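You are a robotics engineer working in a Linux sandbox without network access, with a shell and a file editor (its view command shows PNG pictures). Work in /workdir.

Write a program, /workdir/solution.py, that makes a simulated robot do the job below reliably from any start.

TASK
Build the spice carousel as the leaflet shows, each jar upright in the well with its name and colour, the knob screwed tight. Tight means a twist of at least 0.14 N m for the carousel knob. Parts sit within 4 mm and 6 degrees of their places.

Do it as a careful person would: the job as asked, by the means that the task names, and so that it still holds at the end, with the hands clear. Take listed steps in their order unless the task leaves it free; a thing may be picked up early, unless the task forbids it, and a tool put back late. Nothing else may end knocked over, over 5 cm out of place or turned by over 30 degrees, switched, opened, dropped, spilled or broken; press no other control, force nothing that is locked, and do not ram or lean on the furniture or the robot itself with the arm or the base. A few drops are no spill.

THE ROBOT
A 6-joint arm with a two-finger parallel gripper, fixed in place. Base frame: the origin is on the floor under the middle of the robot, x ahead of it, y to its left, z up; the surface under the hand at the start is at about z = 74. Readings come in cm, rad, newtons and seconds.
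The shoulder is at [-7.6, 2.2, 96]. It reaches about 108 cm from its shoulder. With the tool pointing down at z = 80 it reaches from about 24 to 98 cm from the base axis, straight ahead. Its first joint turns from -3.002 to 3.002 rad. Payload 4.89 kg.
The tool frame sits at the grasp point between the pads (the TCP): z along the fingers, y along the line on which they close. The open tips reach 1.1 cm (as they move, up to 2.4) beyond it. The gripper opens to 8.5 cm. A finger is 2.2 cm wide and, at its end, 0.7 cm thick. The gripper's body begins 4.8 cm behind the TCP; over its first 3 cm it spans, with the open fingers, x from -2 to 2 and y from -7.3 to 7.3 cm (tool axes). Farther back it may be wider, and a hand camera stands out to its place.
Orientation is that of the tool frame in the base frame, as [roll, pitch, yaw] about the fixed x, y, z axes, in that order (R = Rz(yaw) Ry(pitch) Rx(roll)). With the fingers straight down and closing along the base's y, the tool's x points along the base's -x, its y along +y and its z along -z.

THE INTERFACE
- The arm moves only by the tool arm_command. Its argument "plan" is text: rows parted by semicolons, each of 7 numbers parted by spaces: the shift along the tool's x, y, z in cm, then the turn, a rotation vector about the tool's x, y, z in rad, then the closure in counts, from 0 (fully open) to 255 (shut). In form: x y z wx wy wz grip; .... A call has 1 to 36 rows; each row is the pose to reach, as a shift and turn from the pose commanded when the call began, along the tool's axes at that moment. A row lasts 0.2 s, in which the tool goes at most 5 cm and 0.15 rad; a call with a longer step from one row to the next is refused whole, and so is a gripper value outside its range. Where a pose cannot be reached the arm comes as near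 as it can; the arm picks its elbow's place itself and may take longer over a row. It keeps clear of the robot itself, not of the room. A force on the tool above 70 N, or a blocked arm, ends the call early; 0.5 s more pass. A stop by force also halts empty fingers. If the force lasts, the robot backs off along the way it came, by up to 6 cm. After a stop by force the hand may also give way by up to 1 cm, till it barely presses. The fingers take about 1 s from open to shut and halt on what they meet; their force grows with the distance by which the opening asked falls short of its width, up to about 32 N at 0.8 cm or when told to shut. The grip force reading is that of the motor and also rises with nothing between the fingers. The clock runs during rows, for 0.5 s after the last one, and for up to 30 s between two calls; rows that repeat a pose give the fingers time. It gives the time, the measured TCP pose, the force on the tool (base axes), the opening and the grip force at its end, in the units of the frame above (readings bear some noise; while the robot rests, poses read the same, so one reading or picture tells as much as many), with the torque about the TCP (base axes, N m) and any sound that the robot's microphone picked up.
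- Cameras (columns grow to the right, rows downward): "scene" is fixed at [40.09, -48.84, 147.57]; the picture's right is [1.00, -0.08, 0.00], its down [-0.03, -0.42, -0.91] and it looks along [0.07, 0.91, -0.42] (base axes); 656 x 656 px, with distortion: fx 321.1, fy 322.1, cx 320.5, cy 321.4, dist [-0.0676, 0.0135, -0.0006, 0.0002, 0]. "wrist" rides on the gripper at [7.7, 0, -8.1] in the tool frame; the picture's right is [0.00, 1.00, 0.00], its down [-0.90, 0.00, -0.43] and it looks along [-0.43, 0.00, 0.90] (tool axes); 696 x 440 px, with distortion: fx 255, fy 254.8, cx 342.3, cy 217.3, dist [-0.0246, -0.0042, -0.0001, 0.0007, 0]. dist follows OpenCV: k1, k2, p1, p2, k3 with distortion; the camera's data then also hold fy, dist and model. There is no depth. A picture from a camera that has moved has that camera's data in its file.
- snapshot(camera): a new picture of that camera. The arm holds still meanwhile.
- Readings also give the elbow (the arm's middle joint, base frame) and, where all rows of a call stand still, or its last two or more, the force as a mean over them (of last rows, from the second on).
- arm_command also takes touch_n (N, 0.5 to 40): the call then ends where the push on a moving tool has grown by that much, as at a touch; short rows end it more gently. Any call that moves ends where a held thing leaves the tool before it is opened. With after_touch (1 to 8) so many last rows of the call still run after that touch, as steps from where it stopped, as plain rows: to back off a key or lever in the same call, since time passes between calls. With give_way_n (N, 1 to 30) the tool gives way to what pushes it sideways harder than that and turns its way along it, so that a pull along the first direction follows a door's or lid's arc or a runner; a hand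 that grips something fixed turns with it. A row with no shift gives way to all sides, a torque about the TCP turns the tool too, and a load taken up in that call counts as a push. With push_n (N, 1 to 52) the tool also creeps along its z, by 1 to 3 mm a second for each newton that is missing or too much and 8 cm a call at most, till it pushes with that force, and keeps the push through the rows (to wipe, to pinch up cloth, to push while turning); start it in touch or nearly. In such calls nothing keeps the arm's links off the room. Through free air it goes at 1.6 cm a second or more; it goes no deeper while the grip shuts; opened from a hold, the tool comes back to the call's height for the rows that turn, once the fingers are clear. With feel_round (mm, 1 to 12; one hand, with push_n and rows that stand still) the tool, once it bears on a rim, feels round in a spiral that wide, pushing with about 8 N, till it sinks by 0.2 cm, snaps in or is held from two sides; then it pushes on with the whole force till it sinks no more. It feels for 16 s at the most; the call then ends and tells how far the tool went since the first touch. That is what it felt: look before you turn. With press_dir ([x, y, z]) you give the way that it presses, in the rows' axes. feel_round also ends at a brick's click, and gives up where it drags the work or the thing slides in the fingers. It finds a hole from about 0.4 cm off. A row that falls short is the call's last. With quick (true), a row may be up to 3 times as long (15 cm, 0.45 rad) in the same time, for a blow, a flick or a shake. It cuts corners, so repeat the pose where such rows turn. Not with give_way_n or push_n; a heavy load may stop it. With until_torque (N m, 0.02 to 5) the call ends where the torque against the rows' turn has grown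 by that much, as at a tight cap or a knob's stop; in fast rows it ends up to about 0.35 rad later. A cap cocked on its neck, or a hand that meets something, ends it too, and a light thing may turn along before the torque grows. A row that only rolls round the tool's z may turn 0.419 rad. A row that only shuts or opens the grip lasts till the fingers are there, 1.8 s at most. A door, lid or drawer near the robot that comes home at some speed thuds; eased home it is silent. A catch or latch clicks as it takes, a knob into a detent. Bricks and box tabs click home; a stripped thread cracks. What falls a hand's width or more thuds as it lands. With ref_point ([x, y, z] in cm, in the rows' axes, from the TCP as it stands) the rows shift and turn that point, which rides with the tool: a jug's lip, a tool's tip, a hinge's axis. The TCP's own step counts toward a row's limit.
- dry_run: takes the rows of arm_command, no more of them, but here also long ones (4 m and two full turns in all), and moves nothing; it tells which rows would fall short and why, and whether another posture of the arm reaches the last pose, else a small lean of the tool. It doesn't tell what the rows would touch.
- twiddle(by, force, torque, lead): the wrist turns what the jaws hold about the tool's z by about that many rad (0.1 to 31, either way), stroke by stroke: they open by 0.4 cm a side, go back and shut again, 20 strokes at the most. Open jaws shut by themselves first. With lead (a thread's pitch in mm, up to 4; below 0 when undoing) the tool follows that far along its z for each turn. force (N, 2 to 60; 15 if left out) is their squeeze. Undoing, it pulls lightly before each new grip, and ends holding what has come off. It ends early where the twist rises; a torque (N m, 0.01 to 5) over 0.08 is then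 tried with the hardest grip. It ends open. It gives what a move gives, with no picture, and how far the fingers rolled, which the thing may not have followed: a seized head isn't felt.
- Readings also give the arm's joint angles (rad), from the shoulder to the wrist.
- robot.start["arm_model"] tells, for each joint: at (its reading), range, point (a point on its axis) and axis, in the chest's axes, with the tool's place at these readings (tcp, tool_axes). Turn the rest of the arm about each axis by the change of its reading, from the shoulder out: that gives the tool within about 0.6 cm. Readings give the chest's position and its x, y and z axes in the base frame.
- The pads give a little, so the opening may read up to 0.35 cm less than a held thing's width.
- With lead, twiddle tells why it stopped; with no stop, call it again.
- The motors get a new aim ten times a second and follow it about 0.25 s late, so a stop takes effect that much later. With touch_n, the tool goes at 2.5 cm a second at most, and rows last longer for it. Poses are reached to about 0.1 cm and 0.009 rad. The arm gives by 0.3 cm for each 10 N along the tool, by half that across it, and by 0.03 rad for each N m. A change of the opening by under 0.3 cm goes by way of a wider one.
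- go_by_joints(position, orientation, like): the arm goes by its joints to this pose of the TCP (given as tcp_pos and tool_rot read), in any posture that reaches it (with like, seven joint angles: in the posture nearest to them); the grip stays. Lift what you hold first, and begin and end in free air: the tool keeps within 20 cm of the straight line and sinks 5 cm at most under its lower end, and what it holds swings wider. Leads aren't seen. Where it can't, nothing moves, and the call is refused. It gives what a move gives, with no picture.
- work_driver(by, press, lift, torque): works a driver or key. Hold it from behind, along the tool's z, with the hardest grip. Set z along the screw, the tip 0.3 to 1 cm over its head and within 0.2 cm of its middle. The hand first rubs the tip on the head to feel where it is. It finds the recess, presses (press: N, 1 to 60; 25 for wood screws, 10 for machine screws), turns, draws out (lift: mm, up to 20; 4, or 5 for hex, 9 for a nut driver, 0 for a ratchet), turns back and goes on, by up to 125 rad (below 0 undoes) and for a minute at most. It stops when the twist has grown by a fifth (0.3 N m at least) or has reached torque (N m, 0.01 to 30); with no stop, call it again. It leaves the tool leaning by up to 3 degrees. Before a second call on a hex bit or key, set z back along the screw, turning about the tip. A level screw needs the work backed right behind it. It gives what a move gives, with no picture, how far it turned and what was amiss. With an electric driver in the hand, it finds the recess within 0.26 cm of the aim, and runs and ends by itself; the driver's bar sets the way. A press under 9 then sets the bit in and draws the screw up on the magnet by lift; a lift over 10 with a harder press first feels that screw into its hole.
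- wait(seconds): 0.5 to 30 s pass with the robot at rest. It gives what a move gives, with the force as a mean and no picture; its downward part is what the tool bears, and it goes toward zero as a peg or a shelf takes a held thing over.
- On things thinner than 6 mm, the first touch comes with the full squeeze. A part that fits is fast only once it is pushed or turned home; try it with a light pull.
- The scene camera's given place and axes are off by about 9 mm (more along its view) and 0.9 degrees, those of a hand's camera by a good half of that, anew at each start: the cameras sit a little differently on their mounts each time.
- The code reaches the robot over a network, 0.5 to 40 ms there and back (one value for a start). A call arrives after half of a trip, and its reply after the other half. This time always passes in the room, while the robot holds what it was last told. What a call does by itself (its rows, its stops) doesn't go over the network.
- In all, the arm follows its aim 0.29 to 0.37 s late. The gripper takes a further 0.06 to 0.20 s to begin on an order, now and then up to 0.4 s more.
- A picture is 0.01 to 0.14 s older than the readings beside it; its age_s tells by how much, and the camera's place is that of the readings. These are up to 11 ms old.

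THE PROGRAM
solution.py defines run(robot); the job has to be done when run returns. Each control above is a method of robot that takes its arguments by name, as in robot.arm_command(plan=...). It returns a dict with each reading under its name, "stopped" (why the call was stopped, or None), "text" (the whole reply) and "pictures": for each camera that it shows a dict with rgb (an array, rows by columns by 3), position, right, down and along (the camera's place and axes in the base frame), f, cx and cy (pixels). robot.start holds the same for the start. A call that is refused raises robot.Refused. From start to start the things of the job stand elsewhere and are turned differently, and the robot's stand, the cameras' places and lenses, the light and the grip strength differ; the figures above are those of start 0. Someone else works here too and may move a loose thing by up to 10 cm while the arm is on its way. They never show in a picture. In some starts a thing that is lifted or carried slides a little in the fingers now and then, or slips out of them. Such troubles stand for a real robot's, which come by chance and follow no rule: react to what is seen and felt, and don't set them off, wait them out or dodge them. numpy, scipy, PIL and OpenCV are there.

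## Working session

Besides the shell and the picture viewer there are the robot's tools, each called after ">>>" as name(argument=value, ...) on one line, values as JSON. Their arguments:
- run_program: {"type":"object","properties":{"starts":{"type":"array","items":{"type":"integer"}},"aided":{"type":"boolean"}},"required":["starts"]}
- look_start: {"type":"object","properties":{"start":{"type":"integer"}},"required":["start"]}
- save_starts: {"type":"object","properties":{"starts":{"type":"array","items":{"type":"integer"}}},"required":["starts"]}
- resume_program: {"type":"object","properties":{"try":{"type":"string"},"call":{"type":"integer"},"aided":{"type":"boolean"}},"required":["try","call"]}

Start 0 reads:
time_s: 0.0
tcp_pos: [0.38, 49.18, 103.36]
tool_rot: [3.142, 0.0, -3.142]
contact_force: [0.8, 0.6, 0.1]
moment: [0.04, 0.01, 0.01]
grip_width: 8.53
gripper_force: 0.0
joint angles: [1.41, 0.0, 0.0, 1.854, 1.854, 1.571, 1.412]
elbow: [5.47, -0.01, 138.52]
chest position: [0.01, 0.01, 96.0]
chest axes: [[1.0, -0.0004, 0.0], [0.0004, 1.0, 0.0], [0.0, 0.0, 1.0]]
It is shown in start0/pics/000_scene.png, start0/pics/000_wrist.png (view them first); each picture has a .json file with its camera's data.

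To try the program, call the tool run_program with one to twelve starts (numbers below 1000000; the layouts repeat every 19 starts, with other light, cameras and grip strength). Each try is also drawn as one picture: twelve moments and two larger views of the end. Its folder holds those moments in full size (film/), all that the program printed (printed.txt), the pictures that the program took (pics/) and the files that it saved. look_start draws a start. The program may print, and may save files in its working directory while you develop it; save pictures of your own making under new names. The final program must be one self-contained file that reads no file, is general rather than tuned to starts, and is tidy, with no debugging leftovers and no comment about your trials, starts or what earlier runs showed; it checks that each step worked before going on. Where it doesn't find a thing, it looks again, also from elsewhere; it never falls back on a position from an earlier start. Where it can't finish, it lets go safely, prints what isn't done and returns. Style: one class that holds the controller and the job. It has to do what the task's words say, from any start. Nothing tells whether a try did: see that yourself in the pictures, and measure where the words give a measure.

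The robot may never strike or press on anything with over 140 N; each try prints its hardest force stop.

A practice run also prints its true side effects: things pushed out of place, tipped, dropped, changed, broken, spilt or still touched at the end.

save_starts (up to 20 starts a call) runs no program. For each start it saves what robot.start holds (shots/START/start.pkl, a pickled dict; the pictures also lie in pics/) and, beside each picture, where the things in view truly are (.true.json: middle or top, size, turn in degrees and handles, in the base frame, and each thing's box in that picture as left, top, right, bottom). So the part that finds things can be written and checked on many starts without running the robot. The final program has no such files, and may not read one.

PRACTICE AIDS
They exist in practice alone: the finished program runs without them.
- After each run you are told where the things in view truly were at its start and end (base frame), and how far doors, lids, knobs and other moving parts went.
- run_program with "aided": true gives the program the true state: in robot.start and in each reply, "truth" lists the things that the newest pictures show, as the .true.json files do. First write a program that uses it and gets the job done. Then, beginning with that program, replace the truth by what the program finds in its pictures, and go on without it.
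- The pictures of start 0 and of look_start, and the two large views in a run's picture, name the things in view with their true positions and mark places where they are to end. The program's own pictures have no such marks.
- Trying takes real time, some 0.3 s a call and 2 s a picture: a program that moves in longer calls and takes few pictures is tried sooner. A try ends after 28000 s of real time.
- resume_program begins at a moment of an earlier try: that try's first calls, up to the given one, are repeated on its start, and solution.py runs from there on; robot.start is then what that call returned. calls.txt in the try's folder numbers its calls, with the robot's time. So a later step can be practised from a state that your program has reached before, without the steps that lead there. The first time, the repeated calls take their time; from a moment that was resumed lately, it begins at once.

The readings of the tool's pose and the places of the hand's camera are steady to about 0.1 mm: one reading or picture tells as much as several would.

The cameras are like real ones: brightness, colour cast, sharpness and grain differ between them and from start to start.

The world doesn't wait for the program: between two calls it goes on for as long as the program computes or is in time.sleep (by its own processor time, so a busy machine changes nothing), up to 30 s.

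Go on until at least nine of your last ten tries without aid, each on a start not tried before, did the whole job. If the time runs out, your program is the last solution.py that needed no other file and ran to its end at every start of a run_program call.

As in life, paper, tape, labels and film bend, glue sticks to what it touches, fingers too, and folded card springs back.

```bash
cd /workdir; ls -laR . | head -50; cat start0/pics/*.json; nproc; python3 -c "import cv2,scipy,numpy;print(cv2.__version__,scipy.__version__,numpy.__version__)"
```

```text
.:
total 16
drwxr-xr-x  4 agent agent 4096 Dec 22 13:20 .
drwxr-xr-x 22 root  root  4096 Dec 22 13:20 ..
drwxr-xr-x  2 agent agent 4096 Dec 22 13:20 pics
drwxr-xr-x  3 agent agent 4096 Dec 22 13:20 start0

./pics:
total 8
drwxr-xr-x 2 agent agent 4096 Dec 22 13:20 .
drwxr-xr-x 4 agent agent 4096 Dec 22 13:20 ..

./start0:
total 12
drwxr-xr-x 3 agent agent 4096 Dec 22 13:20 .
drwxr-xr-x 4 agent agent 4096 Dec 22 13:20 ..
drwxr-xr-x 2 agent agent 4096 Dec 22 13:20 pics

./start0/pics:
total 916
drwxr-xr-x 2 agent agent   4096 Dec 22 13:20 .
drwxr-xr-x 3 agent agent   4096 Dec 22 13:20 ..
-rw-r--r-- 1 agent agent    276 Jan  1  1970 000_scene.json
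-rw-r--r-- 1 agent agent 515942 Jan  1  1970 000_scene.png
-rw-r--r-- 1 agent agent    273 Jan  1  1970 000_wrist.json
-rw-r--r-- 1 agent agent 403657 Jan  1  1970 000_wrist.png
{"position": [40.09, -48.84, 147.57], "right": [0.9971, -0.0761, 0.0], "down": [-0.0319, -0.4179, -0.9079], "along": [0.0691, 0.9053, -0.4191], "f": 321.1, "cx": 320.5, "cy": 321.4, "fy": 322.1, "dist": [-0.0676, 0.0135, -0.0006, 0.0002, 0], "model": "radial", "age_s": 0.078}{"position": [-7.25, 49.19, 111.49], "right": [0.0022, 1.0, 0.0001], "down": [0.9027, -0.002, 0.4303], "along": [0.4303, -0.0008, -0.9027], "f": 255.0, "cx": 342.3, "cy": 217.3, "fy": 254.8, "dist": [-0.0246, -0.0042, -0.0001, 0.0007, 0], "model": "radial", "age_s": 0.036}2
4.12.0 1.16.1 2.3.5
```

View /workdir/start0/pics/000_scene.png

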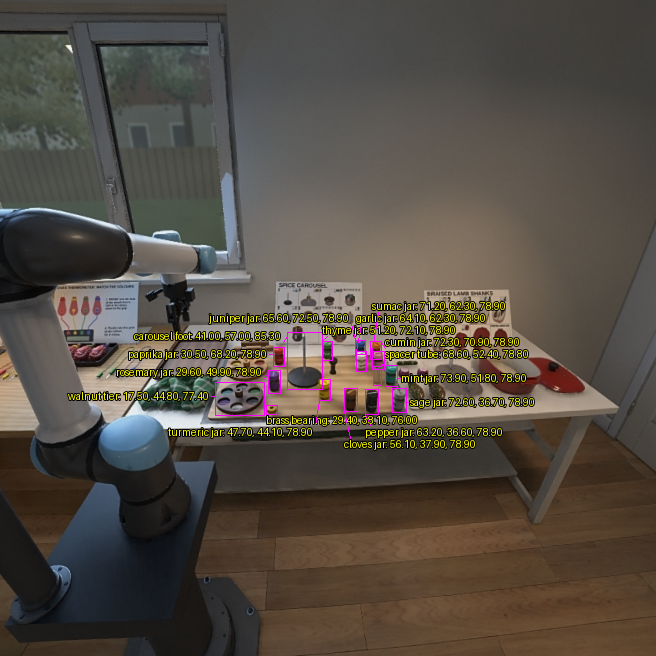

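View /workdir/start0/pics/000_wrist.png

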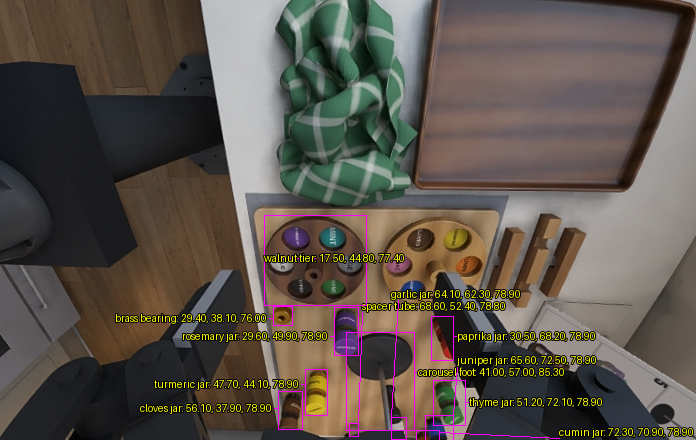

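>>> save_starts(starts=[0,1,2,3,4,5,6,7,8,9,10,11,12,13,14,15,16,17,18])

```text
shots/0: start.pkl, pics/000_scene.true.json, pics/000_wrist.true.json
shots/1: start.pkl, pics/000_scene.true.json, pics/000_wrist.true.json
shots/2: start.pkl, pics/000_scene.true.json, pics/000_wrist.true.json
shots/3: start.pkl, pics/000_scene.true.json, pics/000_wrist.true.json
shots/4: start.pkl, pics/000_scene.true.json, pics/000_wrist.true.json
shots/5: start.pkl, pics/000_scene.true.json, pics/000_wrist.true.json
shots/6: start.pkl, pics/000_scene.true.json, pics/000_wrist.true.json
shots/7: start.pkl, pics/000_scene.true.json, pics/000_wrist.true.json
shots/8: start.pkl, pics/000_scene.true.json, pics/000_wrist.true.json
shots/9: start.pkl, pics/000_scene.true.json, pics/000_wrist.true.json
shots/10: start.pkl, pics/000_scene.true.json, pics/000_wrist.true.json
shots/11: start.pkl, pics/000_scene.true.json, pics/000_wrist.true.json
shots/12: start.pkl, pics/000_scene.true.json, pics/000_wrist.true.json
shots/13: start.pkl, pics/000_scene.true.json, pics/000_wrist.true.json
shots/14: start.pkl, pics/000_scene.true.json, pics/000_wrist.true.json
shots/15: start.pkl, pics/000_scene.true.json, pics/000_wrist.true.json
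shots/16: start.pkl, pics/000_scene.true.json, pics/000_wrist.true.json
shots/17: start.pkl, pics/000_scene.true.json, pics/000_wrist.true.json
shots/18: start.pkl, pics/000_scene.true.json, pics/000_wrist.true.json
```

>>> look_start(start=1)

```text
time_s: 0.0
tcp_pos: [42.59, 35.37, 101.91]
tool_rot: [-3.141, 0.0, 3.141]
contact_force: [0.2, 0.6, 0.6]
moment: [0.02, 0.0, 0.0]
grip_width: 8.51
gripper_force: 0.0
joint angles: [0.503, 0.045, 0.0, 1.847, 1.89, 1.571, 0.503]
elbow: [7.09, 1.28, 138.24]
chest position: [0.0, -0.01, 96.02]
chest axes: [[1.0, -0.0004, 0.0], [0.0004, 1.0, 0.0], [0.0, 0.0, 1.0]]
pictures: runs/002_start1/pics/000_scene.png, runs/002_start1/pics/000_wrist.png
```

```bash
cd /workdir; ls shots/0 shots/0/pics; cat shots/0/pics/000_scene.true.json; echo; cat shots/0/pics/000_wrist.true.json; python3 -c "
import pickle
d=pickle.load(open('shots/0/start.pkl','rb'))
for k,v in d.items():
    if k!='pictures': print(k,v)
for k,v in d['pictures'].items(): print(k,{a:(b if a!='rgb' else b.shape) for a,b in v.items()})
"
```

```text
shots/0:
pics
start.pkl

shots/0/pics:
000_scene.json
000_scene.png
000_scene.true.json
000_wrist.json
000_wrist.png
000_wrist.true.json
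{"time_s": 0.0, "things": [{"name": "carousel foot", "centre": [41.0, 57.0, 85.3], "size": [13.6, 13.6, 20.0], "yaw": 0.0, "tilt": 0, "foot_top_z": [75.3, 95.3], "box": [287, 332, 322, 389]}, {"name": "brass bearing", "centre": [29.4, 38.1, 76.0], "size": [3.4, 3.2, 1.4], "yaw": 119.0, "tilt": 0, "foot_top_z": [75.3, 76.7], "box": [266, 405, 277, 414]}, {"name": "spacer tube", "centre": [68.6, 52.4, 78.8], "size": [2.5, 2.4, 7.0], "yaw": 137.0, "tilt": 0, "foot_top_z": [75.3, 82.3], "box": [373, 366, 381, 385]}, {"name": "thyme jar", "centre": [51.2, 72.1, 78.9], "size": [4.0, 4.0, 7.2], "yaw": -23.0, "tilt": 0, "foot_top_z": [75.3, 82.5], "box": [322, 341, 332, 360]}, {"name": "sage jar", "centre": [72.6, 36.7, 78.9], "size": [4.0, 4.0, 7.2], "yaw": -86.0, "tilt": 0, "foot_top_z": [75.3, 82.5], "box": [392, 388, 406, 412]}, {"name": "mint jar", "centre": [73.9, 51.8, 78.9], "size": [4.0, 4.0, 7.2], "yaw": -173.0, "tilt": 0, "foot_top_z": [75.3, 82.5], "box": [385, 365, 397, 386]}, {"name": "rosemary jar", "centre": [29.6, 49.9, 78.9], "size": [4.0, 4.0, 7.2], "yaw": -93.0, "tilt": 0, "foot_top_z": [75.3, 82.5], "box": [268, 370, 280, 393]}, {"name": "garlic jar", "centre": [64.1, 62.3, 78.9], "size": [4.0, 4.0, 7.2], "yaw": 29.0, "tilt": 0, "foot_top_z": [75.3, 82.5], "box": [356, 351, 366, 371]}, {"name": "pepper jar", "centre": [63.2, 36.6, 78.9], "size": [4.0, 4.0, 7.2], "yaw": 5.0, "tilt": 0, "foot_top_z": [75.3, 82.5], "box": [365, 389, 378, 414]}, {"name": "walnut tier", "centre": [17.5, 44.8, 77.4], "size": [16.8, 16.8, 4.2], "yaw": 0.0, "tilt": 0, "foot_top_z": [75.3, 79.5], "box": [215, 382, 264, 415]}, {"name": "paprika jar", "centre": [30.5, 68.2, 78.9], "size": [4.0, 4.0, 7.2], "yaw": 16.0, "tilt": 0, "foot_top_z": [75.3, 82.5], "box": [273, 347, 284, 366]},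 {"name": "cumin jar", "centre": [72.3, 70.9, 78.9], "size": [4.0, 4.0, 7.2], "yaw": -70.0, "tilt": 0, "foot_top_z": [75.3, 82.5], "box": [370, 341, 381, 359]}, {"name": "turmeric jar", "centre": [47.7, 44.1, 78.9], "size": [4.0, 4.0, 7.2], "yaw": -60.0, "tilt": 0, "foot_top_z": [75.3, 82.5], "box": [319, 379, 330, 400]}, {"name": "cloves jar", "centre": [56.1, 37.9, 78.9], "size": [4.0, 4.0, 7.2], "yaw": -143.0, "tilt": 0, "foot_top_z": [75.3, 82.5], "box": [344, 388, 357, 411]}, {"name": "sumac jar", "centre": [71.2, 62.3, 78.9], "size": [4.0, 4.0, 7.2], "yaw": -165.0, "tilt": 0, "foot_top_z": [75.3, 82.5], "box": [372, 351, 384, 369]}, {"name": "juniper jar", "centre": [65.6, 72.5, 78.9], "size": [4.0, 4.0, 7.2], "yaw": 158.0, "tilt": 0, "foot_top_z": [75.3, 82.5], "box": [355, 340, 365, 354]}]}
{"time_s": 0.0, "things": [{"name": "carousel foot", "centre": [41.0, 57.0, 85.3], "size": [13.6, 13.6, 20.0], "yaw": 0.0, "tilt": 0, "foot_top_z": [75.3, 95.3], "box": [346, 332, 414, 430]}, {"name": "brass bearing", "centre": [29.4, 38.1, 76.0], "size": [3.4, 3.2, 1.4], "yaw": 119.0, "tilt": 0, "foot_top_z": [75.3, 76.7], "box": [273, 306, 292, 325]}, {"name": "spacer tube", "centre": [68.6, 52.4, 78.8], "size": [2.5, 2.4, 7.0], "yaw": 137.0, "tilt": 0, "foot_top_z": [75.3, 82.3], "box": [349, 423, 358, 436]}, {"name": "thyme jar", "centre": [51.2, 72.1, 78.9], "size": [4.0, 4.0, 7.2], "yaw": -23.0, "tilt": 0, "foot_top_z": [75.3, 82.5], "box": [433, 380, 465, 425]}, {"name": "sage jar", "centre": [72.6, 36.7, 78.9], "size": [4.0, 4.0, 7.2], "yaw": -86.0, "tilt": 0, "foot_top_z": [75.3, 82.5]}, {"name": "mint jar", "centre": [73.9, 51.8, 78.9], "size": [4.0, 4.0, 7.2], "yaw": -173.0, "tilt": 0, "foot_top_z": [75.3, 82.5]}, {"name": "rosemary jar", "centre": [29.6, 49.9, 78.9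], "size": [4.0, 4.0, 7.2], "yaw": -93.0, "tilt": 0, "foot_top_z": [75.3, 82.5], "box": [334, 307, 358, 355]}, {"name": "garlic jar", "centre": [64.1, 62.3, 78.9], "size": [4.0, 4.0, 7.2], "yaw": 29.0, "tilt": 0, "foot_top_z": [75.3, 82.5], "box": [391, 417, 406, 439]}, {"name": "pepper jar", "centre": [63.2, 36.6, 78.9], "size": [4.0, 4.0, 7.2], "yaw": 5.0, "tilt": 0, "foot_top_z": [75.3, 82.5]}, {"name": "walnut tier", "centre": [17.5, 44.8, 77.4], "size": [16.8, 16.8, 4.2], "yaw": 0.0, "tilt": 0, "foot_top_z": [75.3, 79.5], "box": [264, 215, 366, 305]}, {"name": "paprika jar", "centre": [30.5, 68.2, 78.9], "size": [4.0, 4.0, 7.2], "yaw": 16.0, "tilt": 0, "foot_top_z": [75.3, 82.5], "box": [431, 316, 453, 360]}, {"name": "cumin jar", "centre": [72.3, 70.9, 78.9], "size": [4.0, 4.0, 7.2], "yaw": -70.0, "tilt": 0, "foot_top_z": [75.3, 82.5], "box": [416, 430, 439, 461]}, {"name": "turmeric jar", "centre": [47.7, 44.1, 78.9], "size": [4.0, 4.0, 7.2], "yaw": -60.0, "tilt": 0, "foot_top_z": [75.3, 82.5], "box": [305, 369, 327, 415]}, {"name": "cloves jar", "centre": [56.1, 37.9, 78.9], "size": [4.0, 4.0, 7.2], "yaw": -143.0, "tilt": 0, "foot_top_z": [75.3, 82.5], "box": [278, 391, 302, 429]}, {"name": "sumac jar", "centre": [71.2, 62.3, 78.9], "size": [4.0, 4.0, 7.2], "yaw": -165.0, "tilt": 0, "foot_top_z": [75.3, 82.5]}, {"name": "juniper jar", "centre": [65.6, 72.5, 78.9], "size": [4.0, 4.0, 7.2], "yaw": 158.0, "tilt": 0, "foot_top_z": [75.3, 82.5], "box": [425, 415, 453, 458]}]}stopped None
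text time_s: 0.0
tcp_pos: [0.38, 49.18, 103.36]
tool_rot: [3.142, 0.0, -3.142]
contact_force: [0.8, 0.6, 0.1]
moment: [0.04, 0.01, 0.01]
grip_width: 8.53
gripper_force: 0.0
joint angles: [1.41, 0.0, 0.0, 1.854, 1.854, 1.571, 1.412]
elbow: [5.47, -0.01, 138.52]
chest position: [0.01, 0.01, 96.0]
chest axes: [[1.0, -0.0004, 0.0], [0.0004, 1.0, 0.0], [0.0, 0.0, 1.0]]
time_s 0.0
tcp_pos [0.38, 49.18, 103.36]
tool_rot [3.142, 0.0, -3.142]
contact_force [0.8, 0.6, 0.1]
moment [0.04, 0.01, 0.01]
grip_width 8.53
gripper_force 0.0
joint angles [1.41, 0.0, 0.0, 1.854, 1.854, 1.571, 1.412]
elbow [5.47, -0.01, 138.52]
chest position [0.01, 0.01, 96.0]
chest axes [[1.0, -0.0004, 0.0], [0.0004, 1.0, 0.0], [0.0, 0.0, 1.0]]
arm_model {'at': [1.41092, 0.00052, 0.0, 1.85337, 1.85389, 1.5708, 1.41127], 'range': [[-2.96706, 2.96706], [-1.65806, 1.95477], [0.0, 0.0], [0.03491, 2.86234], [-1.15192, 4.76475], [-2.96706, 2.96706], [-3.05433, 3.05433]], 'point': [[6.0, 0.0, 0.0], [-7.62, 2.2, 0.0], [-7.62, 2.2, 0.0], [5.31, 0.13, 42.5], [11.3, 37.29, 31.55], [-1.23, 39.31, 31.55], [0.36, 49.19, 21.55]], 'axis': [[0.0, 0.0, 1.0], [-0.9873, 0.1592, 0.0], [0.0, 0.0, 0.0], [-0.9873, 0.1592, 0.0], [0.9873, -0.1592, 0.0], [-0.1592, -0.9873, 0.0], [0.0001, 0.0, -1.0]], 'slides': [False, False, False, False, False, False, False], 'tcp': [0.36, 49.19, 7.34], 'tool_axes': [[-1.0, 0.0004, -0.0001], [0.0004, 1.0, 0.0], [0.0001, 0.0, -1.0]]}
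scene {'position': array([ 40.09, -48.84, 147.57]), 'right': array([ 0.9971, -0.0761,  0.    ]), 'down': array([-0.0319, -0.4179, -0.9079]), 'along': array([ 0.0691,  0.9053, -0.4191]), 'f': 321.1, 'cx': 320.5, 'cy': 321.4, 'fy': 322.1, 'dist': array([-0.0676,  0.0135, -0.0006,  0.0002,  0.    ]), 'model': 'radial', 'age_s': 0.078, 'rgb': (656, 656, 3)}
wrist {'position': array([ -7.25,  49.19, 111.49]), 'right': array([2.2e-03, 1.0e+00, 1.0e-04]), 'down': array([ 0.9027, -0.002 ,  0.4303]), 'along': array([ 4.303e-01, -8.000e-04, -9.027e-01]), 'f': 255.0, 'cx': 342.3, 'cy': 217.3, 'fy': 254.8, 'dist': array([-0.0246, -0.0042, -0.0001,  0.0007,  0.    ]), 'model': 'radial', 'age_s': 0.036, 'rgb': (440, 696, 3)}
```

View /workdir/runs/002_start1/pics/000_scene.png

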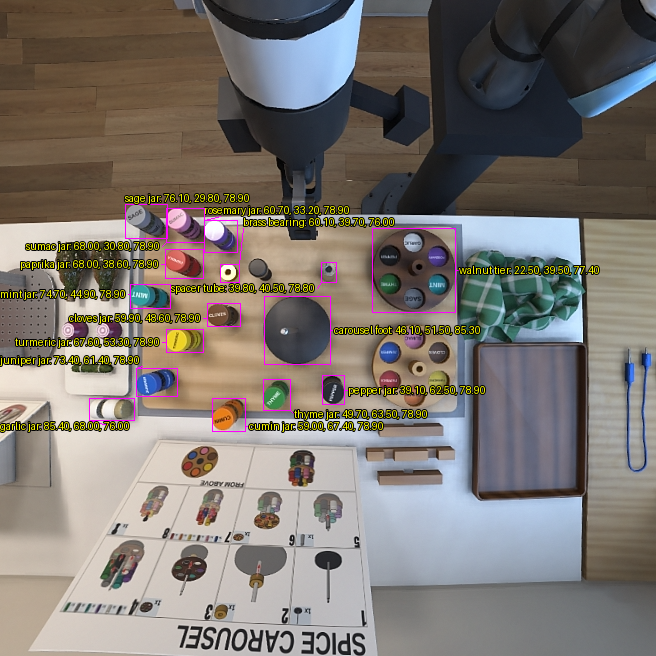

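View /workdir/runs/002_start1/pics/000_wrist.png

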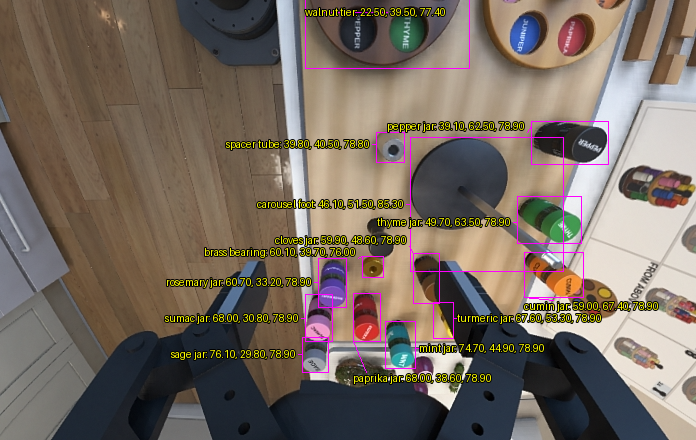

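```bash
cd /workdir; cat > survey.py <<'E'
import pickle,json,numpy as np,cv2
ims=[];w=[]
for s in range(19):
    d=pickle.load(open(f'shots/{s}/start.pkl','rb'))
    T={}
    for c in ('scene','wrist'):
        for t in json.load(open(f'shots/{s}/pics/000_{c}.true.json'))['things']: T[t['name']]=t
    p=d['pictures']
    print('==',s,d['tcp_pos'],d['tool_rot'],d['chest position'],'cam',p['scene']['position'],p['scene']['along'],p['scene']['f'],p['scene']['rgb'].shape,p['scene']['model'],'wr',p['wrist']['rgb'].shape,p['wrist']['f'],p['wrist']['position']-d['tcp_pos'],p['wrist']['along'])
    print('   ','; '.join(f"{n} {t['centre']}"+(f" TILT{t['tilt']}" if t.get('tilt') else '')+(f" yaw{t['yaw']}" if 'tier' in n else '') for n,t in sorted(T.items())))
    ims.append(p['scene']['rgb']);w.append(p['wrist']['rgb'])
for k in range(0,19,6):
    g=[cv2.resize(i,(656,int(656*i.shape[0]/i.shape[1]))) for i in ims[k:k+6]]
    g=[np.pad(i,((0,656-i.shape[0]),(0,0),(0,0))) for i in g]
    while len(g)<6:g.append(g[0]*0)
    cv2.imwrite(f'pics/sc{k}.png',np.vstack([np.hstack(g[:3]),np.hstack(g[3:])])[...,::-1])
E
python3 survey.py
```

```text
== 0 [0.38, 49.18, 103.36] [3.142, 0.0, -3.142] [0.01, 0.01, 96.0] cam [ 40.09 -48.84 147.57] [ 0.0691  0.9053 -0.4191] 321.1 (656, 656, 3) radial wr (440, 696, 3) 255.0 [-7.63  0.01  8.13] [ 4.303e-01 -8.000e-04 -9.027e-01]
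    brass bearing [29.4, 38.1, 76.0]; carousel foot [41.0, 57.0, 85.3]; cloves jar [56.1, 37.9, 78.9]; cumin jar [72.3, 70.9, 78.9]; garlic jar [64.1, 62.3, 78.9]; juniper jar [65.6, 72.5, 78.9]; mint jar [73.9, 51.8, 78.9]; paprika jar [30.5, 68.2, 78.9]; pepper jar [63.2, 36.6, 78.9]; rosemary jar [29.6, 49.9, 78.9]; sage jar [72.6, 36.7, 78.9]; spacer tube [68.6, 52.4, 78.8]; sumac jar [71.2, 62.3, 78.9]; thyme jar [51.2, 72.1, 78.9]; turmeric jar [47.7, 44.1, 78.9]; walnut tier [17.5, 44.8, 77.4] yaw0.0
== 1 [42.59, 35.37, 101.91] [-3.141, 0.0, 3.141] [0.0, -0.01, 96.02] cam [ 40.03  49.97 130.83] [ 0.0213 -0.0293 -0.9993] 274.4 (656, 656, 3) radial wr (440, 696, 3) 255.0 [-7.67 -0.06  8.14] [ 0.43    0.0017 -0.9028]
    brass bearing [60.1, 39.7, 76.0]; carousel foot [46.1, 51.5, 85.3]; cloves jar [59.9, 48.6, 78.9]; cumin jar [59.0, 67.4, 78.9]; garlic jar [85.4, 68.0, 76.0] TILT90; juniper jar [73.4, 61.4, 78.9]; mint jar [74.7, 44.9, 78.9]; paprika jar [68.0, 38.6, 78.9]; pepper jar [39.1, 62.5, 78.9]; rosemary jar [60.7, 33.2, 78.9]; sage jar [76.1, 29.8, 78.9]; spacer tube [39.8, 40.5, 78.8]; sumac jar [68.0, 30.8, 78.9]; thyme jar [49.7, 63.5, 78.9]; turmeric jar [67.6, 53.3, 78.9]; walnut tier [22.5, 39.5, 77.4] yaw-1.0
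== 2 [24.43, 38.79, 110.4] [-3.141, 0.0, -3.141] [0.01, -0.01, 96.0] cam [ 22.08 -63.78 131.75] [ 0.0576  0.9573 -0.2832] 336.4 (656, 656, 3) radial wr (440, 696, 3) 255.0 [-7.74 -0.08  8.12] [ 4.303e-01  8.000e-04 -9.027e-01]
    brass bearing [39.3, 33.5, 75.4] TILT27; carousel foot [46.3, 56.5, 85.3]; cloves jar [81.2, 68.2, 78.8] TILT2; cumin jar [59.7, 56.1, 78.9]; garlic jar [48.4, 71.2, 78.9]; juniper jar [71.5, 49.0, 78.9]; mint jar [56.9, 64.5, 78.9]; paprika jar [35.2, 50.6, 78.9]; pepper jar [68.8, 63.4, 78.9]; rosemary jar [76.5, 34.6, 78.9]; sage jar [67.6, 42.6, 78.9]; spacer tube [74.3, 40.7, 78.8]; sumac jar [59.0, 42.6, 78.9]; thyme jar [68.4, 34.9, 78.9]; turmeric jar [75.0, 58.8, 78.9]; walnut tier [22.7, 44.6, 77.4] yaw-1.0
== 3 [57.18, 15.49, 109.69] [-3.141, 0.0, -3.142] [-0.0, -0.0, 95.99] cam [ 40.02 -63.75 147.83] [ 0.0126  0.9763 -0.216 ] 370.7 (656, 656, 3) radial wr (440, 696, 3) 255.0 [-7.64 -0.01  8.17] [ 0.4297 -0.001  -0.903 ]
    brass bearing [41.7, 26.3, 76.0]; carousel foot [46.4, 54.1, 85.3]; cloves jar [42.1, 37.2, 78.9]; cumin jar [59.3, 62.2, 78.9]; garlic jar [67.1, 49.0, 78.9]; juniper jar [76.2, 52.8, 78.9]; mint jar [60.4, 46.5, 78.9]; paprika jar [78.2, 61.2, 78.9]; pepper jar [73.4, 26.1, 78.9]; rosemary jar [64.8, 27.7, 78.9]; sage jar [67.9, 40.6, 78.9]; spacer tube [46.8, 25.9, 78.8]; sumac jar [53.1, 25.7, 78.9]; thyme jar [49.3, 42.4, 78.9]; turmeric jar [57.1, 40.7, 78.9]; walnut tier [22.5, 34.8, 77.4] yaw0.0
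== 4 [39.0, -19.14, 108.84] [-3.14, -0.002, 3.141] [-0.01, 0.02, 96.0] cam [ 22.63  49.31 147.23] [ 0.4918 -0.5367 -0.6856] 349.9 (656, 656, 3) radial wr (440, 696, 3) 255.0 [-7.61  0.    8.15] [ 0.4288 -0.0026 -0.9034]
    brass bearing [77.3, 15.6, 76.0]; carousel foot [80.9, 37.2, 85.3]; cloves jar [109.2, 13.2, 77.3] TILT90; cumin jar [93.8, 4.3, 78.9]; garlic jar [73.8, 2.7, 78.9]; juniper jar [89.4, 27.2, 78.9]; mint jar [97.8, 26.9, 78.9]; paprika jar [92.7, 21.6, 78.9]; pepper jar [56.5, 17.5, 78.9]; rosemary jar [83.5, 22.4, 78.9]; sage jar [70.1, 21.1, 78.9]; spacer tube [63.4, 11.2, 78.8]; sumac jar [105.4, 19.7, 78.9]; thyme jar [101.0, 14.4, 78.9]; turmeric jar [86.3, -9.5, 78.9]; walnut tier [51.1, 33.4, 77.4] yaw-45.0
== 5 [44.65, 27.65, 102.82] [3.141, 0.0, -3.141] [0.0, 0.0, 96.01] cam [  5.77  49.97 131.09] [ 0.6023 -0.0251 -0.7979] 328.4 (656, 656, 3) radial wr (440, 696, 3) 255.0 [-7.74  0.04  8.16] [ 0.4318 -0.0014 -0.902 ]
    brass bearing [57.1, 39.5, 76.0]; carousel foot [46.0, 52.0, 85.3]; cloves jar [53.2, 63.1, 78.9]; cumin jar [84.1, 68.5, 76.0] TILT91; garlic jar [82.5, 57.2, 77.2] TILT90; juniper jar [64.5, 62.2, 78.9]; mint jar [75.9, 61.1, 78.9]; paprika jar [60.5, 53.4, 78.9]; pepper jar [63.4, 45.6, 78.9]; rosemary jar [57.5, 32.9, 78.9]; sage jar [45.1, 34.4, 78.9]; spacer tube [49.2, 40.9, 78.8]; sumac jar [78.9, 32.5, 78.9]; thyme jar [67.6, 38.0, 78.9]; turmeric jar [77.4, 42.6, 78.9]; walnut tier [27.0, 38.2, 77.4] yaw97.0
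== 6 [53.73, 15.95, 102.13] [3.138, 0.0, -3.14] [0.0, 0.0, 96.0] cam [ 40.45 -49.05 131.38] [ 0.3518  0.7431 -0.5693] 306.6 (656, 656, 3) radial wr (440, 696, 3) 255.0 [-7.76 -0.08  8.14] [ 0.4289  0.0032 -0.9033]
    brass bearing [84.8, 16.2, 75.5] TILT31; carousel foot [70.4, 18.3, 85.3]; cloves jar [83.2, -4.0, 78.9]; cumin jar [59.0, 4.3, 78.9]; garlic jar [76.9, -3.3, 78.9]; juniper jar [83.1, 8.0, 78.9]; mint jar [60.1, -13.2, 78.9]; paprika jar [49.2, -5.6, 78.9]; pepper jar [71.6, -17.5, 77.2] TILT90; rosemary jar [48.0, 20.1, 78.9]; sage jar [82.6, 25.3, 78.9]; spacer tube [45.4, 4.5, 78.8]; sumac jar [56.5, 11.9, 78.9]; thyme jar [57.4, -1.5, 78.9]; turmeric jar [88.2, -16.0, 76.0] TILT90; walnut tier [54.8, 42.5, 77.4] yaw-90.0
== 7 [59.19, 0.12, 102.31] [3.142, 0.0, -3.141] [0.0, -0.0, 96.01] cam [ 22.46  49.83 146.93] [ 0.364  -0.1331 -0.9219] 311.6 (656, 656, 3) radial wr (440, 696, 3) 255.0 [-7.7  -0.02  8.13] [ 0.429   0.0016 -0.9033]
    brass bearing [35.3, 29.1, 75.4] TILT31; carousel foot [42.0, 59.3, 85.3]; cloves jar [57.3, 45.0, 78.9]; cumin jar [53.5, 66.6, 78.9]; garlic jar [60.5, 61.1, 78.9]; juniper jar [66.9, 35.8, 78.9]; mint jar [54.2, 60.2, 78.9]; paprika jar [36.6, 37.0, 78.9]; pepper jar [66.7, 52.3, 78.9]; rosemary jar [50.2, 44.6, 78.9]; sage jar [81.4, 39.2, 78.1] TILT30; spacer tube [55.1, 31.4, 78.8]; sumac jar [73.7, 42.3, 78.9]; thyme jar [74.1, 67.3, 78.9]; turmeric jar [73.0, 34.3, 78.9]; walnut tier [22.5, 39.8, 77.4] yaw0.0
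== 8 [10.88, 53.25, 108.34] [-3.141, 0.0, -3.141] [-0.01, -0.0, 96.01] cam [ 22.36 -64.   147.39] [ 0.2819  0.7781 -0.5613] 340.9 (656, 656, 3) radial wr (440, 696, 3) 255.0 [-7.66  0.07  8.15] [ 4.290e-01  1.000e-04 -9.033e-01]
    brass bearing [65.2, 37.1, 76.0]; carousel foot [46.0, 57.0, 85.3]; cloves jar [75.5, 62.7, 78.9]; cumin jar [68.1, 56.7, 78.9]; garlic jar [34.3, 62.7, 78.9]; juniper jar [36.0, 70.2, 78.9]; mint jar [75.8, 36.6, 78.9]; paprika jar [57.5, 55.6, 78.9]; pepper jar [44.1, 70.9, 78.9]; rosemary jar [55.6, 46.0, 78.9]; sage jar [44.5, 43.9, 78.9]; spacer tube [54.5, 69.2, 78.8]; sumac jar [59.6, 37.4, 78.9]; thyme jar [73.1, 50.0, 78.9]; turmeric jar [68.3, 70.9, 78.9]; walnut tier [22.5, 44.8, 77.4] yaw0.0
== 9 [8.32, -46.31, 107.3] [-3.142, 0.0, 3.142] [-0.01, -0.0, 96.0] cam [ 39.73 -64.62 146.92] [-0.2094  0.2967 -0.9317] 304.2 (656, 656, 3) radial wr (440, 696, 3) 255.0 [-7.68 -0.05  8.12] [ 0.431   0.0013 -0.9023]
    brass bearing [40.6, -29.2, 76.0]; carousel foot [51.8, -36.3, 85.3]; cloves jar [31.6, -60.4, 78.9]; cumin jar [66.2, -44.5, 78.9]; garlic jar [65.4, -25.0, 78.9]; juniper jar [67.6, -59.3, 78.9]; mint jar [65.8, -66.6, 78.9]; paprika jar [31.9, -46.9, 78.9]; pepper jar [31.1, -66.8, 78.9]; rosemary jar [62.9, -32.9, 78.9]; sage jar [61.6, -58.0, 78.9]; spacer tube [54.5, -46.5, 78.8]; sumac jar [38.2, -50.8, 78.9]; thyme jar [40.1, -43.0, 78.9]; turmeric jar [46.8, -66.5, 78.9]; walnut tier [39.8, -12.7, 77.4] yaw-90.0
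== 10 [62.33, 8.85, 101.17] [-3.142, 0.0, 3.14] [0.01, -0.0, 96.01] cam [  5.72  49.92 147.05] [ 0.5617 -0.0649 -0.8248] 344.2 (656, 656, 3) radial wr (440, 696, 3) 255.0 [-7.74  0.    8.14] [ 4.286e-01 -3.000e-04 -9.035e-01]
    brass bearing [41.1, 32.3, 76.0]; carousel foot [46.4, 48.2, 85.3]; cloves jar [57.3, 27.9, 78.9]; cumin jar [61.4, 55.6, 78.9]; garlic jar [74.0, 62.9, 78.9]; juniper jar [83.3, 56.7, 77.3] TILT90; mint jar [68.1, 56.0, 78.9]; paprika jar [60.9, 48.9, 78.9]; pepper jar [66.6, 27.3, 78.9]; rosemary jar [66.7, 62.7, 78.9]; sage jar [72.4, 29.4, 78.9]; spacer tube [39.8, 62.9, 78.8]; sumac jar [83.6, 42.1, 78.9]; thyme jar [76.4, 38.6, 78.9]; turmeric jar [82.1, 28.6, 78.9]; walnut tier [27.5, 34.8, 77.4] yaw0.0
== 11 [59.83, -23.06, 103.27] [3.141, 0.0, -3.139] [-0.01, -0.02, 95.99] cam [ 40.24 -49.79 146.82] [ 0.1876  0.1672 -0.9679] 356.2 (656, 656, 3) radial wr (440, 696, 3) 255.0 [-7.68  0.05  8.16] [ 4.304e-01  6.000e-04 -9.026e-01]
    brass bearing [42.6, -25.2, 76.0]; carousel foot [69.5, -35.1, 85.3]; cloves jar [72.4, -46.7, 78.9]; cumin jar [80.8, -68.6, 76.0] TILT90; garlic jar [78.2, -56.3, 78.9]; juniper jar [72.0, -68.0, 77.3] TILT90; mint jar [55.7, -64.7, 78.9]; paprika jar [52.7, -57.1, 78.9]; pepper jar [55.7, -50.5, 78.9]; rosemary jar [67.2, -56.9, 78.9]; sage jar [55.5, -28.9, 78.9]; spacer tube [64.3, -48.5, 78.8]; sumac jar [51.0, -40.0, 78.9]; thyme jar [41.0, -74.9, 76.0] TILT90; turmeric jar [48.9, -48.2, 78.9]; walnut tier [49.8, -12.5, 77.4] yaw-90.0
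== 12 [60.56, 1.31, 105.98] [3.142, 0.0, -3.142] [-0.01, 0.0, 95.99] cam [  5.78  64.84 147.12] [ 0.6167 -0.125  -0.7772] 276.9 (656, 656, 3) radial wr (440, 696, 3) 255.0 [-7.66  0.04  8.14] [ 0.43   -0.0013 -0.9028]
    brass bearing [58.3, 23.8, 75.4] TILT26; carousel foot [49.8, 48.1, 85.3]; cloves jar [78.8, 48.3, 78.9]; cumin jar [72.9, 62.1, 78.9]; garlic jar [43.2, 60.2, 78.9]; juniper jar [66.4, 62.1, 78.9]; mint jar [78.4, 39.5, 78.9]; paprika jar [55.6, 63.6, 78.9]; pepper jar [71.7, 42.4, 78.9]; rosemary jar [44.3, 26.3, 78.9]; sage jar [59.7, 34.2, 78.9]; spacer tube [40.6, 36.0, 78.8]; sumac jar [77.2, 32.5, 78.9]; thyme jar [67.1, 36.4, 78.9]; turmeric jar [72.9, 25.7, 78.9]; walnut tier [22.5, 34.8, 77.4] yaw0.0
== 13 [27.42, 34.52, 110.68] [-3.142, 0.0, 3.142] [0.01, 0.0, 95.99] cam [ 39.88 -48.95 147.38] [-0.0909  0.8177 -0.5685] 284.3 (656, 656, 3) radial wr (440, 696, 3) 255.0 [-7.71 -0.06  8.15] [ 0.4303 -0.0012 -0.9027]
    brass bearing [39.3, 31.9, 76.0]; carousel foot [51.0, 47.0, 85.3]; cloves jar [83.1, 44.2, 78.9]; cumin jar [87.1, 55.2, 77.3] TILT67; garlic jar [59.7, 25.5, 78.9]; juniper jar [45.2, 60.6, 78.9]; mint jar [75.2, 40.6, 78.9]; paprika jar [63.3, 51.8, 78.9]; pepper jar [58.1, 58.8, 78.9]; rosemary jar [65.5, 33.0, 78.9]; sage jar [81.0, 26.4, 78.9]; spacer tube [50.6, 35.1, 78.8]; sumac jar [75.6, 58.1, 78.9]; thyme jar [71.8, 47.8, 78.9]; turmeric jar [66.7, 26.0, 78.9]; walnut tier [27.5, 34.8, 77.4] yaw0.0
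== 14 [32.95, 38.58, 103.63] [-3.141, 0.0, -3.141] [-0.02, -0.01, 95.99] cam [ 22.4  -48.93 131.49] [ 0.3165  0.8364 -0.4475] 294.1 (656, 656, 3) radial wr (440, 696, 3) 255.0 [-7.71 -0.03  8.14] [ 4.316e-01 -5.000e-04 -9.020e-01]
    brass bearing [43.1, 59.8, 76.0]; carousel foot [51.0, 47.0, 85.3]; cloves jar [59.2, 57.7, 78.9]; cumin jar [83.4, 54.7, 78.9]; garlic jar [49.9, 58.3, 78.9]; juniper jar [76.1, 59.3, 78.9]; mint jar [83.8, 39.8, 78.9]; paprika jar [74.8, 46.0, 78.9]; pepper jar [64.2, 25.9, 78.9]; rosemary jar [80.1, 26.2, 78.9]; sage jar [62.9, 39.3, 78.9]; spacer tube [56.9, 35.8, 78.8]; sumac jar [71.4, 38.9, 78.9]; thyme jar [57.5, 26.3, 78.9]; turmeric jar [79.7, 33.0, 78.9]; walnut tier [27.5, 34.8, 77.4] yaw0.0
== 15 [12.29, 55.51, 110.72] [-3.141, 0.0, -3.141] [-0.01, 0.02, 95.99] cam [ 22.12 -64.06 147.24] [ 0.0979  0.7304 -0.6759] 308.4 (656, 656, 3) radial wr (440, 696, 3) 255.0 [-7.65  0.02  8.15] [ 0.4289 -0.001  -0.9034]
    brass bearing [44.3, 37.3, 76.0]; carousel foot [56.0, 47.0, 85.3]; cloves jar [88.5, 41.3, 78.9]; cumin jar [88.0, 57.7, 78.9]; garlic jar [69.9, 35.7, 78.9]; juniper jar [77.6, 56.1, 78.9]; mint jar [63.3, 33.7, 78.9]; paprika jar [55.3, 29.0, 78.9]; pepper jar [76.9, 27.3, 78.9]; rosemary jar [87.0, 25.5, 78.9]; sage jar [88.0, 49.2, 78.9]; spacer tube [86.5, 34.9, 78.8]; sumac jar [55.1, 58.8, 78.9]; thyme jar [78.8, 47.2, 78.9]; turmeric jar [62.5, 26.3, 78.9]; walnut tier [32.5, 34.8, 77.4] yaw0.0
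== 16 [31.64, 55.33, 106.03] [-3.141, 0.0, -3.141] [-0.0, 0.0, 95.99] cam [  5.74 -64.07 147.62] [ 0.5786  0.7223 -0.3788] 376.5 (656, 656, 3) radial wr (440, 696, 3) 255.0 [-7.72  0.06  8.13] [ 4.305e-01  1.000e-04 -9.026e-01]
    brass bearing [56.7, 43.0, 76.0]; carousel foot [53.3, 25.0, 85.3]; cloves jar [63.1, 2.5, 78.9]; cumin jar [100.9, 16.7, 76.0] TILT90; garlic jar [58.8, 12.9, 78.9]; juniper jar [86.3, 27.3, 78.9]; mint jar [73.3, 23.2, 78.9]; paprika jar [91.9, 12.8, 78.8]; pepper jar [79.7, 31.3, 78.9]; rosemary jar [72.1, 43.0, 78.9]; sage jar [76.3, 15.6, 78.9]; spacer tube [42.4, 29.8, 78.8]; sumac jar [67.0, 17.5, 78.9]; thyme jar [78.6, 8.6, 78.9]; turmeric jar [70.4, -2.2, 78.9]; walnut tier [37.0, 40.5, 77.4] yaw-45.0
== 17 [42.05, -25.91, 109.66] [-3.141, 0.0, 3.141] [-0.0, -0.01, 96.0] cam [  5.7  -49.5  147.16] [ 0.5468  0.3893 -0.7412] 374.1 (656, 656, 3) radial wr (440, 696, 3) 255.0 [-7.75  0.04  8.15] [ 4.315e-01  9.000e-04 -9.022e-01]
    brass bearing [36.5, -14.0, 76.0]; carousel foot [60.6, -20.4, 85.3]; cloves jar [49.7, -51.4, 78.9]; cumin jar [65.5, -51.7, 78.9]; garlic jar [66.1, -35.5, 78.9]; juniper jar [73.3, -33.9, 78.9]; mint jar [86.5, -60.5, 76.0] TILT90; paprika jar [55.8, -37.3, 78.9]; pepper jar [35.8, -40.2, 78.9]; rosemary jar [46.3, -38.4, 78.9]; sage jar [73.2, -48.6, 78.9]; spacer tube [45.1, -43.7, 78.8]; sumac jar [66.7, -43.7, 78.9]; thyme jar [42.7, -26.9, 78.9]; turmeric jar [40.5, -53.0, 78.9]; walnut tier [44.8, 2.5, 77.4] yaw-90.0
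== 18 [43.63, 30.83, 107.61] [3.141, -0.002, 3.141] [0.01, 0.01, 96.0] cam [  5.86  64.88 131.17] [ 0.677  -0.0908 -0.7304] 303.3 (656, 656, 3) radial wr (440, 696, 3) 255.0 [-7.51 -0.06  7.78] [ 4.298e-01 -5.000e-04 -9.030e-01]
    brass bearing [65.1, 31.8, 76.0]; carousel foot [51.0, 52.0, 85.3]; cloves jar [77.0, 30.4, 78.9]; cumin jar [79.7, 61.1, 78.9]; garlic jar [72.8, 60.0, 78.9]; juniper jar [70.6, 67.9, 78.9]; mint jar [74.1, 37.2, 78.9]; paprika jar [53.7, 64.0, 78.9]; pepper jar [51.2, 30.5, 78.9]; rosemary jar [63.5, 48.3, 78.9]; sage jar [78.7, 51.9, 78.9]; spacer tube [45.0, 33.2, 78.8]; sumac jar [62.8, 55.8, 78.9]; thyme jar [43.8, 40.8, 78.9]; turmeric jar [85.7, 65.0, 78.9] TILT2; walnut tier [27.5, 39.8, 77.4] yaw0.0
```

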